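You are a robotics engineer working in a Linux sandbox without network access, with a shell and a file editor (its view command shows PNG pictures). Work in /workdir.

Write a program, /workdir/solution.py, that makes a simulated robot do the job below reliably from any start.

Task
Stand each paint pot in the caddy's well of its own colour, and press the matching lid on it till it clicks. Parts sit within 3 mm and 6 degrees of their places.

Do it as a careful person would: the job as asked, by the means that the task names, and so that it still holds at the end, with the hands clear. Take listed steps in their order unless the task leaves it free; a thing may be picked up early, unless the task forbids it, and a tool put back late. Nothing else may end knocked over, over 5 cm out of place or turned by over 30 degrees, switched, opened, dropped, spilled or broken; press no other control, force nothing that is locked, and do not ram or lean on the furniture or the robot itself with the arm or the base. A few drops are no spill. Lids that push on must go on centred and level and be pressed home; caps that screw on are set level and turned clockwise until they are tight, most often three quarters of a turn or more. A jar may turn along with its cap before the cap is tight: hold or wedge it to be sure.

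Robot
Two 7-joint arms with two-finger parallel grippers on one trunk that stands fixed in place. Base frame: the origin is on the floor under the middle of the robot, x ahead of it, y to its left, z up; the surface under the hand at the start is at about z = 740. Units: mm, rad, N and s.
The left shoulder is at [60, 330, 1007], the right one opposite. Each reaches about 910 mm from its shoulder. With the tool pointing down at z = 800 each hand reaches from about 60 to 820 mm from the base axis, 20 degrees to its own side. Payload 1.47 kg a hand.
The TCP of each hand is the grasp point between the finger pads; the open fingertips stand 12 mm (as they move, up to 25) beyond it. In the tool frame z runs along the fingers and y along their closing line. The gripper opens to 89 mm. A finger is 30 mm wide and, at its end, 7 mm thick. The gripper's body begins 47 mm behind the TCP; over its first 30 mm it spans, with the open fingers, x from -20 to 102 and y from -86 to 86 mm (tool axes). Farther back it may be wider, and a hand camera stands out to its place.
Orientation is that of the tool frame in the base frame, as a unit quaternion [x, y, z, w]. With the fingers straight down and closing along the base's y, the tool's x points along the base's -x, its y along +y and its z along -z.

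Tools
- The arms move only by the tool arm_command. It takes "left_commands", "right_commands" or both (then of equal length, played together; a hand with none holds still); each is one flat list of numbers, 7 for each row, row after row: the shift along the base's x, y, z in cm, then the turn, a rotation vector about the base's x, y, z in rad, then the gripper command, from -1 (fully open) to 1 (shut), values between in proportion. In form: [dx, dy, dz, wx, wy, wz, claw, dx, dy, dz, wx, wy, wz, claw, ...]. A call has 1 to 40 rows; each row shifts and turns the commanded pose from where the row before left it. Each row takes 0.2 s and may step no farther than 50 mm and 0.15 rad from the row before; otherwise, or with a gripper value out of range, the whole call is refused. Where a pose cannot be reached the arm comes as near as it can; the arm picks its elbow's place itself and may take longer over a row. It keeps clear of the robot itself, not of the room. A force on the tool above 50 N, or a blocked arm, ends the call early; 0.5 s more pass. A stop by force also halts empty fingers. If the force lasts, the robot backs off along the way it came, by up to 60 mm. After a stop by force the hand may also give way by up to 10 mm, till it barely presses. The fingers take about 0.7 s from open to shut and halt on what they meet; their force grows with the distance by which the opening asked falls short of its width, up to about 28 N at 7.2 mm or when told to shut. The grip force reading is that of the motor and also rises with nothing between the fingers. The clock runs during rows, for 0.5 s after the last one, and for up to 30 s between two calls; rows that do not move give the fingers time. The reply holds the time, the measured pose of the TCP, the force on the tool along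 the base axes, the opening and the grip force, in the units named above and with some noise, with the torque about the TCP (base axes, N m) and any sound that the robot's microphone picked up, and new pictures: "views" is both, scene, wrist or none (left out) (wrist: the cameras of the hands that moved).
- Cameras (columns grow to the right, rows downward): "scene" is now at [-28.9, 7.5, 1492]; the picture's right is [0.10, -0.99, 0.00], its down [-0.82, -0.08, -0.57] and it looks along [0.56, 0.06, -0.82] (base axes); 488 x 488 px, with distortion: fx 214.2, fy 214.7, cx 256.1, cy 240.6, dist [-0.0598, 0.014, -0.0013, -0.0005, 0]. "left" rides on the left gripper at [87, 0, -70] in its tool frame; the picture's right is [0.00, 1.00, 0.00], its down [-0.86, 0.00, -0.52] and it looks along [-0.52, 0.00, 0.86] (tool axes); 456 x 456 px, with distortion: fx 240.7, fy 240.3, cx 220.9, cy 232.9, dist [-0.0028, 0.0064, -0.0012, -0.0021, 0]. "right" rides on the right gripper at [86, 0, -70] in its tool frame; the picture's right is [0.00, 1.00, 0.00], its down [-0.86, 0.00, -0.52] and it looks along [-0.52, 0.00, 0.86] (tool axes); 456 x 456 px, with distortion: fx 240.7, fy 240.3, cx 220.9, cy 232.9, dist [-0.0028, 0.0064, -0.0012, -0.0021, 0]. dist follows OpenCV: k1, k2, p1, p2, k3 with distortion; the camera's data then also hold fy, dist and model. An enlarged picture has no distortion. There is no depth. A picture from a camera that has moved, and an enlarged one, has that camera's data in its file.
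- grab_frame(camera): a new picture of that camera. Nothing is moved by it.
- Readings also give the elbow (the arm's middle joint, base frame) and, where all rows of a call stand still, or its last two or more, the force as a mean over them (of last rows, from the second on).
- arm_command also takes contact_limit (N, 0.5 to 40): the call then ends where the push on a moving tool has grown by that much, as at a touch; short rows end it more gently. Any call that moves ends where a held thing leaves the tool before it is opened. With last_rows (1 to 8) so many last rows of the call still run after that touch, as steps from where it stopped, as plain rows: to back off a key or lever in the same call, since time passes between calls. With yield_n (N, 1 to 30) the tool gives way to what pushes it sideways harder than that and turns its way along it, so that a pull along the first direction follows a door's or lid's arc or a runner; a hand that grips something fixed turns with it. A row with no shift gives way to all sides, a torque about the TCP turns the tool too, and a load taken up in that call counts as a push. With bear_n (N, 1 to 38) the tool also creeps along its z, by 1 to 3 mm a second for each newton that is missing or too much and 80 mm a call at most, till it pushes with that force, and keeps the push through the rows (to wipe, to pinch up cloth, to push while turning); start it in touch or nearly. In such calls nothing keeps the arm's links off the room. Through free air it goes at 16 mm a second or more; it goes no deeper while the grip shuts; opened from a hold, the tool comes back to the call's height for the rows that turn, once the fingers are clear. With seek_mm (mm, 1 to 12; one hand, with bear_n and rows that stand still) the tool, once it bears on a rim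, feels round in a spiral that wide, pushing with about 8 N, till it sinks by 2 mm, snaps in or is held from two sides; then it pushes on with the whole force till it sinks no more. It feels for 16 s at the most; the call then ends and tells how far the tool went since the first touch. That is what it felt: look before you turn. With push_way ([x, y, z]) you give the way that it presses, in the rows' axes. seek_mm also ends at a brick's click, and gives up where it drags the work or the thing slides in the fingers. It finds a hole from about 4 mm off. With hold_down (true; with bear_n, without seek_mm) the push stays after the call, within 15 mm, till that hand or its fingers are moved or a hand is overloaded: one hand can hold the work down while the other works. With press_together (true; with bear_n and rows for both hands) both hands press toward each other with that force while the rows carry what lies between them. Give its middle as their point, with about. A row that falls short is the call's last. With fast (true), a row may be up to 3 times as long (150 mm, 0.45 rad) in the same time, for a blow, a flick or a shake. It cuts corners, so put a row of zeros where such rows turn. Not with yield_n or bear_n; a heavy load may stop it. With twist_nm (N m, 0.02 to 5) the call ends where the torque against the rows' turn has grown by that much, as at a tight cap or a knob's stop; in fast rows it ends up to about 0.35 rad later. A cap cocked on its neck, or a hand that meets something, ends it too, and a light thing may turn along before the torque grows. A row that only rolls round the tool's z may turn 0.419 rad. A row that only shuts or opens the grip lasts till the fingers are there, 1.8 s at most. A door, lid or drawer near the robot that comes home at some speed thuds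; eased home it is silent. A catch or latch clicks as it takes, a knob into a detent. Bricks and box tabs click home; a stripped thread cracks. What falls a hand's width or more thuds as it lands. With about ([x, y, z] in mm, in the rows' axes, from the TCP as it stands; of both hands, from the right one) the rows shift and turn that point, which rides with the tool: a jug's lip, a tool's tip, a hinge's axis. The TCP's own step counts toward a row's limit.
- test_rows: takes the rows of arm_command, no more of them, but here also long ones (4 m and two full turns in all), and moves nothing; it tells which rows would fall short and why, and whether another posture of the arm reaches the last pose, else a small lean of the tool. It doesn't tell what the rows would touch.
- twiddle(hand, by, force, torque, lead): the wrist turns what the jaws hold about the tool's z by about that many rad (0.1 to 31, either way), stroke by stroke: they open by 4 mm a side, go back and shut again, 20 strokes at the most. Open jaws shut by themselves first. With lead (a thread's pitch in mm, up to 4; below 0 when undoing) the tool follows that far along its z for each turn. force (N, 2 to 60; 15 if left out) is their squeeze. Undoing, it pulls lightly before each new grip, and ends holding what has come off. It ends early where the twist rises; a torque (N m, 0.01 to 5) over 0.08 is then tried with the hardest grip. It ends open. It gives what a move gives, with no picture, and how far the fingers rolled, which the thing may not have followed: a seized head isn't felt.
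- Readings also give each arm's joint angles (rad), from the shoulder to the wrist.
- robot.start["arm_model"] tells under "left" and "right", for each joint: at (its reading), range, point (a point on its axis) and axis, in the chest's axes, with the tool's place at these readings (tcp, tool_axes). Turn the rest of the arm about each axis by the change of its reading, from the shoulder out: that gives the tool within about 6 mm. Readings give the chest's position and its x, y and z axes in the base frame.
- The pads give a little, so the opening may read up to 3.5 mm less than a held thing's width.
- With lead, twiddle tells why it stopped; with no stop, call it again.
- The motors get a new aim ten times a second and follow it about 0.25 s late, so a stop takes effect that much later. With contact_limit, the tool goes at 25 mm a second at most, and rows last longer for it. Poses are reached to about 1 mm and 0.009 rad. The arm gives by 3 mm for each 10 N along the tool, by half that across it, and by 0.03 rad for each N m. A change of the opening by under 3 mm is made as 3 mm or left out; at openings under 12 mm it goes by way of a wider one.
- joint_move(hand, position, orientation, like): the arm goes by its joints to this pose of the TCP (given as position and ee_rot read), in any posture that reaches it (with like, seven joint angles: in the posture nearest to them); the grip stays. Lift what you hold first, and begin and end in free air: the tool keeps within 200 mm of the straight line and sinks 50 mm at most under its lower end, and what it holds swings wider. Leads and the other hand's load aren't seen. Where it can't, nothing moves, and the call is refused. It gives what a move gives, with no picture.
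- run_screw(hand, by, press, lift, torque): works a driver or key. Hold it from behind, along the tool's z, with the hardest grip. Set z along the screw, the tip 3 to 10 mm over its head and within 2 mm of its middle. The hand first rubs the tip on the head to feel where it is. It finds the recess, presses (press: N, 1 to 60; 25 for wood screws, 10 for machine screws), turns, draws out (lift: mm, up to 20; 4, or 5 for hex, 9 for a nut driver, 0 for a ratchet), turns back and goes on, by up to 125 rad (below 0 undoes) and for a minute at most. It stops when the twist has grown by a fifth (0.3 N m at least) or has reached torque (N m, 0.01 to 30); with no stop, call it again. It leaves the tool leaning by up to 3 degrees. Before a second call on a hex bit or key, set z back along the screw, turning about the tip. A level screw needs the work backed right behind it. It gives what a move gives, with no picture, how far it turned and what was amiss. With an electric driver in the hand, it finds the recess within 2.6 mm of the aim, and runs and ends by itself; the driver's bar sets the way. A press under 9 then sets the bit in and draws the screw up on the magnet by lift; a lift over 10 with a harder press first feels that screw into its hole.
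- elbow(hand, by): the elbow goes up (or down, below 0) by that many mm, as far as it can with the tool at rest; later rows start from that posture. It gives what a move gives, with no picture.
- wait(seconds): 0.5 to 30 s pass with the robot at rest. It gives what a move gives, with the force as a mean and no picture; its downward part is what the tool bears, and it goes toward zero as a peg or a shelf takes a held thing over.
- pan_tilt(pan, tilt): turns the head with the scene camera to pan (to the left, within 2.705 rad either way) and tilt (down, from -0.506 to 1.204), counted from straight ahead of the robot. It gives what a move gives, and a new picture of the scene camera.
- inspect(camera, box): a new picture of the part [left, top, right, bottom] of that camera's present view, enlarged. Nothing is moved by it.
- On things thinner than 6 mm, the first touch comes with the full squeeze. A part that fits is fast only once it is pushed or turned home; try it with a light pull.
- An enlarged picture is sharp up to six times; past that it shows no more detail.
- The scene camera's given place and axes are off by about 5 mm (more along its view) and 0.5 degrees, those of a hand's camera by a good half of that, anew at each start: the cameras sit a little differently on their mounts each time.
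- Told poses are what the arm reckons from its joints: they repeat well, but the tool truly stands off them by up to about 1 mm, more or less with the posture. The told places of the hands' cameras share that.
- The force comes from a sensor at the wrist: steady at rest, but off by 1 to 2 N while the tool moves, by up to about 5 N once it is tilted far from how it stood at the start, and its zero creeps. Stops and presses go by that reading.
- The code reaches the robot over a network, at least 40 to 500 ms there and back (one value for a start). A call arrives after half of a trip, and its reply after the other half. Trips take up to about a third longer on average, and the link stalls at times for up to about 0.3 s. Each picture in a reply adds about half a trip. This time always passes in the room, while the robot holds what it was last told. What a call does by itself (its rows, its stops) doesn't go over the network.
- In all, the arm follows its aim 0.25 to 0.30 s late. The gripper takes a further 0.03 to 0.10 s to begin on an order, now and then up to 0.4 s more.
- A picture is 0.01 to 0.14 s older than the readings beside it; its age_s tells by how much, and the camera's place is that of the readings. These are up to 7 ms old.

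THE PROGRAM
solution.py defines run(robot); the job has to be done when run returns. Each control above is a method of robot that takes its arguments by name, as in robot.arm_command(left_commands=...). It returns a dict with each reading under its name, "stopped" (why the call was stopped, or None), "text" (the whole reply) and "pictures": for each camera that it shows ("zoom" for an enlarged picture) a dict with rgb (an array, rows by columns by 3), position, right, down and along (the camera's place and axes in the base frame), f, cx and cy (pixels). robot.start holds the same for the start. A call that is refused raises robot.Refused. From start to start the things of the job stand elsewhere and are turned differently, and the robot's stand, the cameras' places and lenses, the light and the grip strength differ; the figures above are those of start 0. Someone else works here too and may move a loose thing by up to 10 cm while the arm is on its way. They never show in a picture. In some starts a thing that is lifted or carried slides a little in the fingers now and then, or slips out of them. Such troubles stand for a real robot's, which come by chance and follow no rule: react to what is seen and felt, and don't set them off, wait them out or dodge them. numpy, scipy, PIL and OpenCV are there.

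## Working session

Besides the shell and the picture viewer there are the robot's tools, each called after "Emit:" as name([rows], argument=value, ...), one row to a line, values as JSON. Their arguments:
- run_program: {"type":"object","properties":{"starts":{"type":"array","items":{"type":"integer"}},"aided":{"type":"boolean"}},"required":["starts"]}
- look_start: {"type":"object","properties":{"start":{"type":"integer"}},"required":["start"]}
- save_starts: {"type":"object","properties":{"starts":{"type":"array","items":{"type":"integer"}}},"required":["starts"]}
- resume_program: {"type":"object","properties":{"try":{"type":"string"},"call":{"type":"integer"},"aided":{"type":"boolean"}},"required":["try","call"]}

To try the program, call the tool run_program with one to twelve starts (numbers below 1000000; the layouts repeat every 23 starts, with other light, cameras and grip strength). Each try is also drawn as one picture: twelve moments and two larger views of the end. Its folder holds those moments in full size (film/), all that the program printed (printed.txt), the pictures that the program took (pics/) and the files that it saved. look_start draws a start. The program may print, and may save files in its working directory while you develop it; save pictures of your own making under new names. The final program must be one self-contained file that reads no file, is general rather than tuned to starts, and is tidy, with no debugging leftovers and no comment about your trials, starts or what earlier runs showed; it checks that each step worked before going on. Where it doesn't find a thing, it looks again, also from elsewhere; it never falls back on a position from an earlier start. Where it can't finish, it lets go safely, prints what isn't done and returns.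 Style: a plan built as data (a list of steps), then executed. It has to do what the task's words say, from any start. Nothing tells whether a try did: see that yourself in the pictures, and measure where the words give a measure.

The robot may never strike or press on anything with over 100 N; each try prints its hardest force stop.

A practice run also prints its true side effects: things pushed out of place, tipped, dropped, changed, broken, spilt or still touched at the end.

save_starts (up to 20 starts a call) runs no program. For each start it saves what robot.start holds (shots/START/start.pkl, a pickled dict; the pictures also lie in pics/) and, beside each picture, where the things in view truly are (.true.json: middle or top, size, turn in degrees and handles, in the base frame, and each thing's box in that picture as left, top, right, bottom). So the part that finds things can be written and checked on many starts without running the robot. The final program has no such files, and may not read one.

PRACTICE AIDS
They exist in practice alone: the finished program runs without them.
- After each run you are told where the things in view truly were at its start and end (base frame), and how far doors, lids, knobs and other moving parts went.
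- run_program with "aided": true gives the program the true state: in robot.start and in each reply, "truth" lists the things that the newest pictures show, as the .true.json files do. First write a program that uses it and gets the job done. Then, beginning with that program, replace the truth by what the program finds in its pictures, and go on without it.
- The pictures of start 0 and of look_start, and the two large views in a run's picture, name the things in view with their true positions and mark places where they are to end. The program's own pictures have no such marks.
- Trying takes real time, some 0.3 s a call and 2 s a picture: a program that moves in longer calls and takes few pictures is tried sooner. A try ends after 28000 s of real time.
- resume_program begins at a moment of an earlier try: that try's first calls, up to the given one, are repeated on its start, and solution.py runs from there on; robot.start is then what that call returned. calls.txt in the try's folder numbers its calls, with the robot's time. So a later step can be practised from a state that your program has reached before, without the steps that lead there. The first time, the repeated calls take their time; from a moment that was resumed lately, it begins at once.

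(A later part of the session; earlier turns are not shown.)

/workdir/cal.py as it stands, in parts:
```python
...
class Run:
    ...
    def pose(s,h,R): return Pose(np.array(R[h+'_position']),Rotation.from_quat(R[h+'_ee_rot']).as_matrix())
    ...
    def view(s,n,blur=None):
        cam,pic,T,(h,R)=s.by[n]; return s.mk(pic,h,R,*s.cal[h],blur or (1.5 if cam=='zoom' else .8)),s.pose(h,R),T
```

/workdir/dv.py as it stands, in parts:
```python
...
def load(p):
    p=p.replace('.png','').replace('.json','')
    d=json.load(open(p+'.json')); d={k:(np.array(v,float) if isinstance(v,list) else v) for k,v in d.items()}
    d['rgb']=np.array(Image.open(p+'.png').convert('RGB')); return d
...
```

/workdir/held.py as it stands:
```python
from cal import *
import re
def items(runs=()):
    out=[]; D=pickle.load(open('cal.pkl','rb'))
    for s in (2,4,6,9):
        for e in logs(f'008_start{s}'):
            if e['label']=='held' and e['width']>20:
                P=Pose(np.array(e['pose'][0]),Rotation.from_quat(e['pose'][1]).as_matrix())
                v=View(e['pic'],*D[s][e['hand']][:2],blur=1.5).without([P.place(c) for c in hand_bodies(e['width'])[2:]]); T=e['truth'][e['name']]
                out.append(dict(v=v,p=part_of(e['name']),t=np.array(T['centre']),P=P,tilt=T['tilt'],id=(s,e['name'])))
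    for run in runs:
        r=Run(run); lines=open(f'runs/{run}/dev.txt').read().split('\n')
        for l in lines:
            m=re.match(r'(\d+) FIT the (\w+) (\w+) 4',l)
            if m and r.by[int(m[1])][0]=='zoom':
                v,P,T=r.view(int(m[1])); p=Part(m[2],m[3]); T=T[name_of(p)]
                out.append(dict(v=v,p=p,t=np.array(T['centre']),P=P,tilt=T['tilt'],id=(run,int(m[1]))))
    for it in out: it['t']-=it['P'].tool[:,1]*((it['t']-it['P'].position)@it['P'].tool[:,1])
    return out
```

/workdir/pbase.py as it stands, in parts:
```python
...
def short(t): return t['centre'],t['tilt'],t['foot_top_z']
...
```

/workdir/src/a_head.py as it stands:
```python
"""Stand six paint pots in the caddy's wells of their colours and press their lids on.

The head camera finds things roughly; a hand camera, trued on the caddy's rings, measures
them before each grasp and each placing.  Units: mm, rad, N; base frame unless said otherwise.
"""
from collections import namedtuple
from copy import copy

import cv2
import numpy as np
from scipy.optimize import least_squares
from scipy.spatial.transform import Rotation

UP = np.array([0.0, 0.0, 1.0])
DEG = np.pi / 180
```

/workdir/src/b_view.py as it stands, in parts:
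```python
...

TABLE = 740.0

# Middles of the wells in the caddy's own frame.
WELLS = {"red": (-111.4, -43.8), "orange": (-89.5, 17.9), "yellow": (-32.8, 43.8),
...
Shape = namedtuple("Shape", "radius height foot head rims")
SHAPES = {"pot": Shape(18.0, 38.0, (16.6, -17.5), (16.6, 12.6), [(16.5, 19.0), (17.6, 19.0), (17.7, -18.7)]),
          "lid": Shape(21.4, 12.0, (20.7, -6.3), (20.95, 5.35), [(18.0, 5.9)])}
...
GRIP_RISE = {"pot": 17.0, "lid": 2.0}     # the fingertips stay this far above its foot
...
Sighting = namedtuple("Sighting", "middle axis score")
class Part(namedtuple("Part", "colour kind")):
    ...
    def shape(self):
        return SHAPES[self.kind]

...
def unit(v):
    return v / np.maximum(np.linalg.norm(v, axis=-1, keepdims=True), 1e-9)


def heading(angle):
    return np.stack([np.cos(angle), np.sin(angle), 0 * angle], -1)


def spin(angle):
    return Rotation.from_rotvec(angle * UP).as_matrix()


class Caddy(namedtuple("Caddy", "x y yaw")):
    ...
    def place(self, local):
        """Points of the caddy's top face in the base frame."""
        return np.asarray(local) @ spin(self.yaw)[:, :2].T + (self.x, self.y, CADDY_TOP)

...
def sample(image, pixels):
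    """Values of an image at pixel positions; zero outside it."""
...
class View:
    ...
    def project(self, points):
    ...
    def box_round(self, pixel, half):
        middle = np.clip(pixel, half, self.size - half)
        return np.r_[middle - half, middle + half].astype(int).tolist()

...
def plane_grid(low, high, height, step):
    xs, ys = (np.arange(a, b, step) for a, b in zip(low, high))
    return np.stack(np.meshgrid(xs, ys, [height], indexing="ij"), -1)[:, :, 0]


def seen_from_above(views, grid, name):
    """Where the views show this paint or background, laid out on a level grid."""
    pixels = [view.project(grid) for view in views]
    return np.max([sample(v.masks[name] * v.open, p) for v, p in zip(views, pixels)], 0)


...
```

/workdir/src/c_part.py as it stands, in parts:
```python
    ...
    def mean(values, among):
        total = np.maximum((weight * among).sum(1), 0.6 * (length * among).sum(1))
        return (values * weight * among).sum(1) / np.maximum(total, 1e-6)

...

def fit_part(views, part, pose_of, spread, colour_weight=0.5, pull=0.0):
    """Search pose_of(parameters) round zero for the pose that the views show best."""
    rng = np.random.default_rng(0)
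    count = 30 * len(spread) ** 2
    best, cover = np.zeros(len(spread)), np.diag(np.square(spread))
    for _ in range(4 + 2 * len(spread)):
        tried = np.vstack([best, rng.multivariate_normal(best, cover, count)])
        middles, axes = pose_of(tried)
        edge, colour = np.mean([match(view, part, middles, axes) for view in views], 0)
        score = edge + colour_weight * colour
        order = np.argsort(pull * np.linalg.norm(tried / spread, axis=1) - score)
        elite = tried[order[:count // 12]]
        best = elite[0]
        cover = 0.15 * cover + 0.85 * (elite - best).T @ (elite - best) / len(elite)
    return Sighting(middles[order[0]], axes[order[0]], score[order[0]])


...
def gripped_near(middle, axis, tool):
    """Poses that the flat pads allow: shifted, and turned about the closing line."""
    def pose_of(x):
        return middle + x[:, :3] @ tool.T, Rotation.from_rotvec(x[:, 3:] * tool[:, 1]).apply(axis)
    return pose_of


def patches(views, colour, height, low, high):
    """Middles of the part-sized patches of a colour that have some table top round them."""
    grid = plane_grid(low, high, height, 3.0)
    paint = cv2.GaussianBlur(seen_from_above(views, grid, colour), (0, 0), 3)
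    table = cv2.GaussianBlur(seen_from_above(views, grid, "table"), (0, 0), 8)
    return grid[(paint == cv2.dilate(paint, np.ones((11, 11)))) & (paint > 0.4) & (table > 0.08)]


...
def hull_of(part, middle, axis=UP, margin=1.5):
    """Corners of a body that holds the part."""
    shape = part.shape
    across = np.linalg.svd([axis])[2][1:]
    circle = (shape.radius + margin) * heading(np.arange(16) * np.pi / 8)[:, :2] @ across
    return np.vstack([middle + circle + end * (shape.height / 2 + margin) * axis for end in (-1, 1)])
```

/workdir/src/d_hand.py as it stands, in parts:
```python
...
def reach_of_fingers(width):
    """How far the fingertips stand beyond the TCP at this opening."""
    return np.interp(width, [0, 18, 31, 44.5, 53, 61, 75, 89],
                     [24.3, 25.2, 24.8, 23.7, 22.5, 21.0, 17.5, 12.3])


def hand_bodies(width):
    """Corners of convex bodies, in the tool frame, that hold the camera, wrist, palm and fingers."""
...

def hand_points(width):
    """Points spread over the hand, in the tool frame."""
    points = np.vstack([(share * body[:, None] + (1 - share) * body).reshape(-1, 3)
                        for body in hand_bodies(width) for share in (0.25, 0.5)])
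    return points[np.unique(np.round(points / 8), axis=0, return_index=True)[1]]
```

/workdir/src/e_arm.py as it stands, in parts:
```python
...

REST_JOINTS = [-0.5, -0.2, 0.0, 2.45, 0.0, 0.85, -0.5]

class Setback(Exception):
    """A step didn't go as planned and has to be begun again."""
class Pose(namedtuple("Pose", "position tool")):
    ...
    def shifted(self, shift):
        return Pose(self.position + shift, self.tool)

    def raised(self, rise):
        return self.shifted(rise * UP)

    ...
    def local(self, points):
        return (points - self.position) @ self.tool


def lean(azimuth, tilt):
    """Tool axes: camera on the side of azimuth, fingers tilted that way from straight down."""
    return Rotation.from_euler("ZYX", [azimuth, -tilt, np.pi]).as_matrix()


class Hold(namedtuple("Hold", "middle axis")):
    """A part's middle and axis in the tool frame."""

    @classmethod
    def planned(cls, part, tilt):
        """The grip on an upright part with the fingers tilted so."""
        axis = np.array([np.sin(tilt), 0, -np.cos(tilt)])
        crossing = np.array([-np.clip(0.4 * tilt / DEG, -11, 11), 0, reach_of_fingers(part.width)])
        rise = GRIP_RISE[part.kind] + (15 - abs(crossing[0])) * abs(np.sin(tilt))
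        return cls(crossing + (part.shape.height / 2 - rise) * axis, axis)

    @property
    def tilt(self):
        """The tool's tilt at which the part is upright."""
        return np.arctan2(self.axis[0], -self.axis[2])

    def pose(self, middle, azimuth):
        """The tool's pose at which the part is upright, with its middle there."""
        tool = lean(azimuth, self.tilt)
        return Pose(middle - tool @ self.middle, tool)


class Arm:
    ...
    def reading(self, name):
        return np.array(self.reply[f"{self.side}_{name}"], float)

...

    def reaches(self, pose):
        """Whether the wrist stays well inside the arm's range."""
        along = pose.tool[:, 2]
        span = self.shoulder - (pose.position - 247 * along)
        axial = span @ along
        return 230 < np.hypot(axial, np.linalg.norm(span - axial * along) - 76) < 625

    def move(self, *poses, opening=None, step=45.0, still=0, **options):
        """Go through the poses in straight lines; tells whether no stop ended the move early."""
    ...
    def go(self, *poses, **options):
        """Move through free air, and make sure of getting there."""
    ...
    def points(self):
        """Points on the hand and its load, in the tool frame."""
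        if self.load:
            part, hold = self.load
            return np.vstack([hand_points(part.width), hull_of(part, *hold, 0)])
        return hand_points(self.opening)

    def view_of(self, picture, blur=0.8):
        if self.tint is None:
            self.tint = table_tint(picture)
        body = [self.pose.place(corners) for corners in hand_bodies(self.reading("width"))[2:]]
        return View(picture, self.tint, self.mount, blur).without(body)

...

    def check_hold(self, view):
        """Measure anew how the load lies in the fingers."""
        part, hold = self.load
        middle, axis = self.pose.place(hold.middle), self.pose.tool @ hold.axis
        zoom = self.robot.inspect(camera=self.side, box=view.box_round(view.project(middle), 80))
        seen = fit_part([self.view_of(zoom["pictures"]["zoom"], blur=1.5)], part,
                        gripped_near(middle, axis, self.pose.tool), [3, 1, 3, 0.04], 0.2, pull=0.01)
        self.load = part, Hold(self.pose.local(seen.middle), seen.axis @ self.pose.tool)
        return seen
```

Emit:
resume_program(try="010_start5", call=141, aided=true)

```text
start 5: the program ran to its end; ended at 300 s after 38 calls; force stops 0; side effects: none; picture: runs/013_start5/film.png
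truly, at the start (base frame, mm): paint caddy middle [654.0, -39.0, 753.0], turned -2.0 degrees; red paint pot middle [722.0, 203.0, 759.0], turned 52.0 degrees; orange paint pot middle [714.0, 307.0, 759.0], turned -48.0 degrees; yellow paint pot middle [586.0, 140.0, 759.0], turned -128.0 degrees; green paint pot middle [593.0, 274.0, 759.0], turned 89.0 degrees; blue paint pot middle [470.0, 355.0, 759.0], turned 121.0 degrees; purple paint pot middle [406.0, 92.0, 759.0], turned 163.0 degrees; red pot lid middle [687.0, -225.0, 746.0], turned 103.0 degrees; orange pot lid middle [639.0, -301.0, 746.0], turned -140.0 degrees; yellow pot lid middle [549.0, -220.0, 746.0], turned -153.0 degrees; green pot lid middle [420.0, -56.0, 746.0], turned 154.0 degrees; blue pot lid middle [368.0, -203.0, 746.0], turned 64.0 degrees; purple pot lid middle [725.0, 113.0, 746.0], turned -115.0 degrees; leaf pair middle [533.0, 600.0, 746.0], turned 9.0 degrees; leaf pair middle [533.0, 665.0, 746.0], turned -4.0 degrees; pink daisy head middle [538.0, 505.0, 751.0], turned -90.0 degrees
truly, at the end (base frame, mm): paint caddy middle [654.0, -39.0, 753.0], turned -2.0 degrees; red paint pot middle [541.0, -78.0, 771.0], turned 21.0 degrees; orange paint pot middle [565.0, -18.0, 771.0], turned -80.0 degrees; green paint pot middle [593.0, 274.0, 759.0], turned 89.0 degrees; blue paint pot middle [663.0, 117.0, 758.0], turned 60.0 degrees; purple paint pot middle [762.0, -89.0, 777.0], turned 125.0 degrees; red pot lid middle [687.0, -225.0, 746.0], turned 103.0 degrees; orange pot lid middle [639.0, -301.0, 746.0], turned -140.0 degrees; yellow pot lid middle [623.0, 7.0, 788.0], turned -135.0 degrees; green pot lid middle [420.0, -56.0, 746.0], turned 154.0 degrees; blue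 pot lid middle [368.0, -203.0, 746.0], turned 64.0 degrees; purple pot lid middle [796.0, 124.0, 746.0], turned -122.0 degrees; leaflet middle [925.0, -25.0, 873.0], turned -88.0 degrees; leaf pair middle [533.0, 600.0, 746.0], turned 9.0 degrees; pink daisy head middle [538.0, 505.0, 751.0], turned -90.0 degrees; leaf pair middle [533.0, 665.0, 746.0], turned -4.0 degrees
[621.9   5.5 827. ] 0.5384658954419911
tilt 0 contact [ 0.6 -0.2  0. ]
[-0.2  0.3 -0.2] [-1.1 -0.8  7.3] 0 True
[ 0.2  0.5 -0.4] [-3.9 -3.  14.4] 0 True
[ 0.1  0.5 -0.7] [-6.  -4.6 21.3] 0 True
[-0.6  0.  -1.6] [-3.9 -3.2 24.1] 1 True
[-0.8  0.  -1.6] [-4.  -3.6 29.9] 1 True
[-0.9 -0.1 -1.7] [-4.8 -4.4 36.3] 1 True
[-1.  -0.3 -1.8] [-5.2 -3.3 42.3] 1 True
[-1.4 -0.5 -1.9] [-2.8 -3.1 43.8] 1 True
[-1.4 -0.6 -1.9] [-3.4 -2.3 46. ] 1 True
tilt 10 contact [ 0.3 -0.2 -1. ]
[ 0.2  0.4 -0.2] [-0.7 -1.1  6.6] 1 True
[ 1.   0.9 -0.4] [-2.  -1.4 12.7] 1 True
[ 0.9  0.9 -0.5] [-2.9 -2.3 18.8] 1 True
[ 0.8  0.8 -0.6] [-3.  -2.2 24.6] 1 True
[ 0.6  0.6 -0.7] [-2.  -1.4 30.1] 1 True
[ 0.6  0.7 -0.7] [-2.8 -2.3 34.9] 1 True
[ 0.6  0.6 -0.8] [-3.3 -3.1 41.3] 1 True
[ 0.   0.4 -0.6] [-1.1 -0.6 43.2] 1 True
[0.6 0.3 0.3] [-2.5 -1.2  4.5] 1 False
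tilt 30 contact [-0.2  0.8 -1.1]
[ 0.4  0.2 -0.2] [-2.8 -1.6  7.7] 1 True
[ 0.3  0.1 -0.4] [-4.  -2.5 14. ] 1 True
[ 0.2  0.1 -0.5] [-5.  -3.2 19.7] 1 True
[-0.1 -0.1 -0.4] [-4.5 -2.7 24.7] 1 True
[-0.3  0.  -0.5] [-5.5 -4.3 31.1] 1 True
[-0.5 -0.1 -0.6] [-4.9 -3.7 34.7] 1 True
[-0.8 -0.4 -1. ] [-3.9 -2.8 40. ] 1 True
[-0.9 -0.3 -1. ] [-4.7 -4.2 44.9] 1 True
[-0.9 -0.7  0. ] [-2.7 -0.6  4.5] 1 False
```

```bash
cd /workdir; cp -r src src_v1; python - <<'EOF'
import re
p='src/b_view.py'; s=open(p).read()
s=s.replace('Shape(18.0, 38.0, (16.6, -17.5), (16.6, 12.6), [(16.5, 19.0), (17.6, 19.0), (17.7, -18.7)])','Shape(17.9, 38.0, (16.7, -17.5), (16.7, 12.6), [(16.5, 19.0), (17.7, 19.0), (17.6, -18.6)])')
open(p,'w').write(s)
EOF
cat > t11.py <<'EOF'
from held import *
I=items(['010_start5']); rng=np.random.default_rng(1)
for kind in('pot','lid'):
    E=[]
    for it in I:
        if it['p'].kind!=kind or it['tilt']>1: continue
        P=it['P']; off=rng.normal(0,1.5,3)*[1,0,1]
        s=fit_part([it['v']],it['p'],gripped_near(it['t']+P.tool@off,UP,P.tool),[3,1,3,.04],.2,pull=.01)
        e=(s.middle-it['t'])@P.tool; E.append([*e,np.degrees(np.arccos(s.axis[2])),s.score])
        if np.hypot(*(s.middle-it['t'])[:2])>1.5 or E[-1][3]>2: print(it['id'],np.array(E[-1]))
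    E=np.array(E); print(kind,len(E),E.mean(0),E.std(0),E.min(0))
EOF
python t11.py; python -c "
import pickle;s=pickle.load(open('/workdir/shots/0/start.pkl','rb'));print(s['arm_model']['left']['range'],s['arm_model']['right']['range'])"
```

```text
pot 28 [ 0.02  0.   -0.05  0.43  0.65] [0.55 0.59 0.35 0.34 0.04] [-1.14 -1.3  -0.82  0.01  0.56]
(4, 'yellow pot lid') [0.54 1.52 0.61 0.38 0.63]
(4, 'orange pot lid') [-0.2   1.77  0.27  0.14  0.6 ]
(4, 'red pot lid') [0.23 1.59 0.12 0.18 0.61]
(4, 'purple pot lid') [0.7  1.36 0.74 0.03 0.59]
(4, 'green pot lid') [0.54 1.84 0.92 0.17 0.64]
(9, 'orange pot lid') [-0.58  0.78 -0.09  3.96  0.66]
lid 30 [-0.17  0.5   0.45  0.5   0.65] [0.66 0.67 0.35 0.71 0.06] [-1.45 -0.41 -0.09  0.    0.55]
[[-3.05433, 3.05433], [-2.02458, 2.05949], [-3.05433, 3.05433], [-0.05236, 3.15905], [-3.05433, 3.05433], [-1.65806, 3.10669], [-3.05433, 3.05433]] [[-3.05433, 3.05433], [-2.02458, 2.05949], [-3.05433, 3.05433], [-0.05236, 3.15905], [-3.05433, 3.05433], [-1.65806, 3.10669], [-3.05433, 3.05433]]
```

```bash
cd /workdir; python - <<'EOF'
p='src/c_part.py'; s=open(p).read()
s=s.replace('''def fit_part(views, part, pose_of, spread, colour_weight=0.5, pull=0.0):
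    """Search pose_of(parameters) round zero for the pose that the views show best."""
    rng = np.random.default_rng(0)
    count = 30 * len(spread) ** 2
    best, cover = np.zeros(len(spread)), np.diag(np.square(spread))
    for _ in range(4 + 2 * len(spread)):''','''def fit_part(views, part, pose_of, spread, colour_weight=0.5, pull=0.0, effort=1.0):
    """Search pose_of(parameters) round zero for the pose that the views show best."""
    rng = np.random.default_rng(0)
    count = int(effort * 30 * len(spread) ** 2)
    best, cover = np.zeros(len(spread)), np.diag(np.square(spread))
    for _ in range(4 + int(effort * 2 * len(spread))):''')
s=s.replace('''def patches(views, colour, height, low, high):
    """Middles of the part-sized patches of a colour that have some table top round them."""
    grid = plane_grid(low, high, height, 3.0)
    paint = cv2.GaussianBlur(seen_from_above(views, grid, colour), (0, 0), 3)
    table = cv2.GaussianBlur(seen_from_above(views, grid, "table"), (0, 0), 8)
    return grid[(paint == cv2.dilate(paint, np.ones((11, 11)))) & (paint > 0.4) & (table > 0.08)]
''','''def lying_near(middle, axis):
    across = np.linalg.svd([axis])[2][1:]
    return lambda x: (middle + x[:, :3], unit(axis + x[:, 3:] @ across))


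def thickest_paint(views, colour, spot):
    """The point near a spot that shows the most of a colour round it in all views."""
    grid = np.array([plane_grid(spot[:2] - 48, spot[:2] + 48, TABLE + height, 3.0)
                     for height in range(6, 72, 3)])
    paint = np.min([sample(view.masks[colour], view.project(grid)) for view in views], 0)
    paint = gaussian_filter(paint, 3, mode="constant")
    return grid[np.unravel_index(paint.argmax(), paint.shape)]


def fit_stray(views, part, middle):
    """Find a part that lies anyhow near this point."""
    axes = [heading(azimuth * DEG) * np.sin(slant * DEG) + UP * np.cos(slant * DEG)
            for slant, count in ((0, 1), (45, 6), (90, 10), (135, 6), (180, 1))
            for azimuth in np.arange(count) * 360 / count]
    seen = [Sighting(middle, axis, 0) for axis in axes]
    for keep, shift, turn, effort in ((24, 5, 0.2, 0.3), (4, 2, 0.1, 0.6)):
        seen = [fit_part(views, part, lying_near(*each[:2]), [shift] * 3 + [turn] * 2, effort=effort)
                for each in seen[:keep]]
        seen.sort(key=lambda each: -each.score)
    return seen[0]


def paint_map(views, colour, height):
    """A level grid over the table, and how much of a colour the views show round its points."""
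    grid = plane_grid(*WORK_AREA, height, 3.0)
    return grid, cv2.GaussianBlur(seen_from_above(views, grid, colour), (0, 0), 3)


def peaks(values, least):
    return (values == cv2.dilate(values, np.ones((11, 11)))) & (values > least)


def patches(views, colour, height):
    """Middles of the part-sized patches of a colour that have some table top round them."""
    grid, paint = paint_map(views, colour, height)
    table = cv2.GaussianBlur(seen_from_above(views, grid, "table"), (0, 0), 8)
    return grid[peaks(paint, 0.4) & (table > 0.08)]
''')
open(p,'w').write(s)

p='src/a_head.py'; s=open(p).read()
s=s.replace('from scipy.optimize','from scipy.ndimage import gaussian_filter\nfrom scipy.optimize').replace('from collections import namedtuple','from collections import Counter, namedtuple')
open(p,'w').write(s)

p='src/b_view.py'; s=open(p).read()
s=s.replace('TABLE = 740.0\n','TABLE = 740.0\nWORK_AREA = (230, -640), (1000, 640)   # corners of the table top\'s part that is searched\n')
open(p,'w').write(s)

p='src/e_arm.py'; s=open(p).read()
s=s.replace("[-0.5, -0.2, 0.0, 2.45, 0.0, 0.85, -0.5]","[-0.5, -0.5, 0.0, 2.6, 0.0, 1.1, -0.5]")
s=s.replace('''class Hold(namedtuple("Hold", "middle axis")):
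    """A part's middle and axis in the tool frame."""

    @classmethod
    def planned(cls, part, tilt):
        """The grip on an upright part with the fingers tilted so."""
        axis = np.array([np.sin(tilt), 0, -np.cos(tilt)])
        crossing = np.array([-np.clip(0.4 * tilt / DEG, -11, 11), 0, reach_of_fingers(part.width)])
        rise = GRIP_RISE[part.kind] + (15 - abs(crossing[0])) * abs(np.sin(tilt))
        return cls(crossing + (part.shape.height / 2 - rise) * axis, axis)
''','''def upward(tilt):
    """The base's z in the axes of a tool that is tilted so."""
    return lean(0, tilt)[2]


class Hold(namedtuple("Hold", "middle axis")):
    """A part's middle and axis in the tool frame."""

    @classmethod
    def planned(cls, part, tilt):
        """The grip on an upright part with the fingers tilted so."""
        crossing = np.array([-np.clip(0.4 * tilt / DEG, -11, 11), 0, reach_of_fingers(part.width)])
        rise = GRIP_RISE[part.kind] + (15 - abs(crossing[0])) * abs(np.sin(tilt))
        return cls(crossing + (part.shape.height / 2 - rise) * upward(tilt), upward(tilt))

    def overlap(self, part):
        """The length of the part's wall that lies well within the pads."""
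        wall = self.middle + np.arange(0.5 - part.shape.height / 2, part.shape.height / 2)[:, None] * self.axis
        return np.sum((abs(wall[:, 0]) < 13) & (wall[:, 2] < reach_of_fingers(part.width) - 2))

    def landing(self, part):
        """(Cost, tool's tilt) for setting the part down: upright if it can be, else on its side."""
        hand, hull = hand_corners(part.width + 8), hull_of(part, *self, 0)
        choices = [(np.inf, 0.0)]
        for tilt in np.arange(-40, 63, 2.5) * DEG:
            up = upward(tilt)
            if (hand @ up).min() > (hull @ up).min() + 1.5:
                slant = np.arccos(np.clip(self.axis @ up, -1, 1)) / DEG
                choices.append((min(slant, 30 + 3 * abs(slant - 90)) / 3, tilt))
        return min(choices)
''')
s=s.replace('''    def pose(self, middle, azimuth):
        """The tool's pose at which the part is upright, with its middle there."""
        tool = lean(azimuth, self.tilt)
''','''    def pose(self, middle, azimuth, tilt=None):
        """The tool's pose with the part's middle there; unless a tilt is given, the part is upright."""
        tool = lean(azimuth, self.tilt if tilt is None else tilt)
''')
s=s.replace('''    def reaches(self, pose):''','''    def angles(self, pose):
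        """A pose's azimuth, counted so that the wrist stays within its range, and its tilt."""
        facing = self.facing(pose.position)
        across = spin(-facing) @ pose.tool[:, 1]
        return np.array([facing + np.arctan2(across[0], -across[1]),
                         np.arctan2(pose.tool[2, 0], -pose.tool[2, 2])])

    def reaches(self, pose):''')
s=s.replace('''    def check_hold(self, view):
        """Measure anew how the load lies in the fingers."""
        part, hold = self.load
        middle, axis = self.pose.place(hold.middle), self.pose.tool @ hold.axis
        zoom = self.robot.inspect(camera=self.side, box=view.box_round(view.project(middle), 80))
        seen = fit_part([self.view_of(zoom["pictures"]["zoom"], blur=1.5)], part,
                        gripped_near(middle, axis, self.pose.tool), [3, 1, 3, 0.04], 0.2, pull=0.01)
        self.load = part, Hold(self.pose.local(seen.middle), seen.axis @ self.pose.tool)
        return seen''','''    def enlarge(self, view, point):
        """The surroundings of a point in the present view, enlarged."""
        reply = self.robot.inspect(camera=self.side, box=view.box_round(view.project(point), 80))
        return self.view_of(reply["pictures"]["zoom"], blur=1.5)

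    def check_hold(self, view):
        """Measure anew how the load lies in the fingers."""
        part, hold = self.load
        middle, axis = self.pose.place(hold.middle), self.pose.tool @ hold.axis
        seen = fit_part([self.enlarge(view, middle)], part, gripped_near(middle, axis, self.pose.tool),
                        [3, 1, 3, 0.04], 0.2, pull=0.01)
        self.load = part, Hold(self.pose.local(seen.middle), seen.axis @ self.pose.tool)
        return self.load[1]

    def grip(self, part, seen, grasp):
        """Go down to the grasp, shut the fingers on the part and lift it."""
        self.move(grasp, step=4, contact_limit=4)
        if self.pose.position[2] > grasp.position[2] + 3.5:
            raise Setback(f"something is in the way of the fingers at {part}")
        opening = self.opening
        self.move(opening=0)
        if not -3.5 < self.reading("width") - part.width < 2:
            self.move(opening=opening)
            raise Setback(f"the fingers missed {part}")
        flat = (1, 0, 1)
        self.load = part, Hold(self.pose.local(seen.middle) * flat, unit(seen.axis @ self.pose.tool * flat))
        self.rise()

    def lower(self, home, feel=0.0):
        """Let the load down to a pose; tells how far it fell short.  Within feel, seek the way in."""
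        self.move(home.raised(min(feel + 5, self.pose.position[2] - home.position[2])),
                  step=4, contact_limit=5) and self.move(home.raised(-2), step=2, contact_limit=5)
        if 2.5 < self.pose.position[2] - home.position[2] < feel:
            self.move(still=3, bear_n=8, seek_mm=3, push_way=[0, 0, -1])
        return self.pose.position[2] - home.position[2]

    def release(self):
        part, self.load = self.load[0], None
        self.move(opening=part.width + 8)
        self.rise()

    def press(self):
        """Press straight down, harder step by step, till something clicks; tells whether it did."""
        clicks, start, pushed = self.clicks, self.pose, np.zeros(3)
        for _ in range(16):
            force = self.reading("contact_force")
            if self.clicks > clicks or force[2] > 46:
                break
            step = 0.4 * np.array([force[0], force[1], -min(49 - force[2], 12)])
            pushed += step
            if not self.move(self.pose.shifted(step), still=2):
                break
        self.move(self.pose.shifted(-pushed))
        self.go(start.raised(25), step=15)
        return self.clicks > clicks''')
open(p,'w').write(s)

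p='src/d_hand.py'; s=open(p).read()
s=s.replace('''def hand_points(width):''','''def hand_corners(width):
    return np.vstack(hand_bodies(width))


@cache
def hand_points(width):''')
open(p,'w').write(s)
p='src/a_head.py'; s=open(p).read()
s=s.replace('from copy import copy\n','from copy import copy\nfrom functools import cache\n')
open(p,'w').write(s)
EOF
python --version; python -c "
from cal import *
print(lean(0.3,0.2), upward(0.2), np.sin(.2))"
```

```text
Python 3.13.15
[[ 0.94  0.3   0.19]
 [ 0.29 -0.96  0.06]
 [ 0.2   0.   -0.98]] [ 0.2   0.   -0.98] 0.19866933079506122
```

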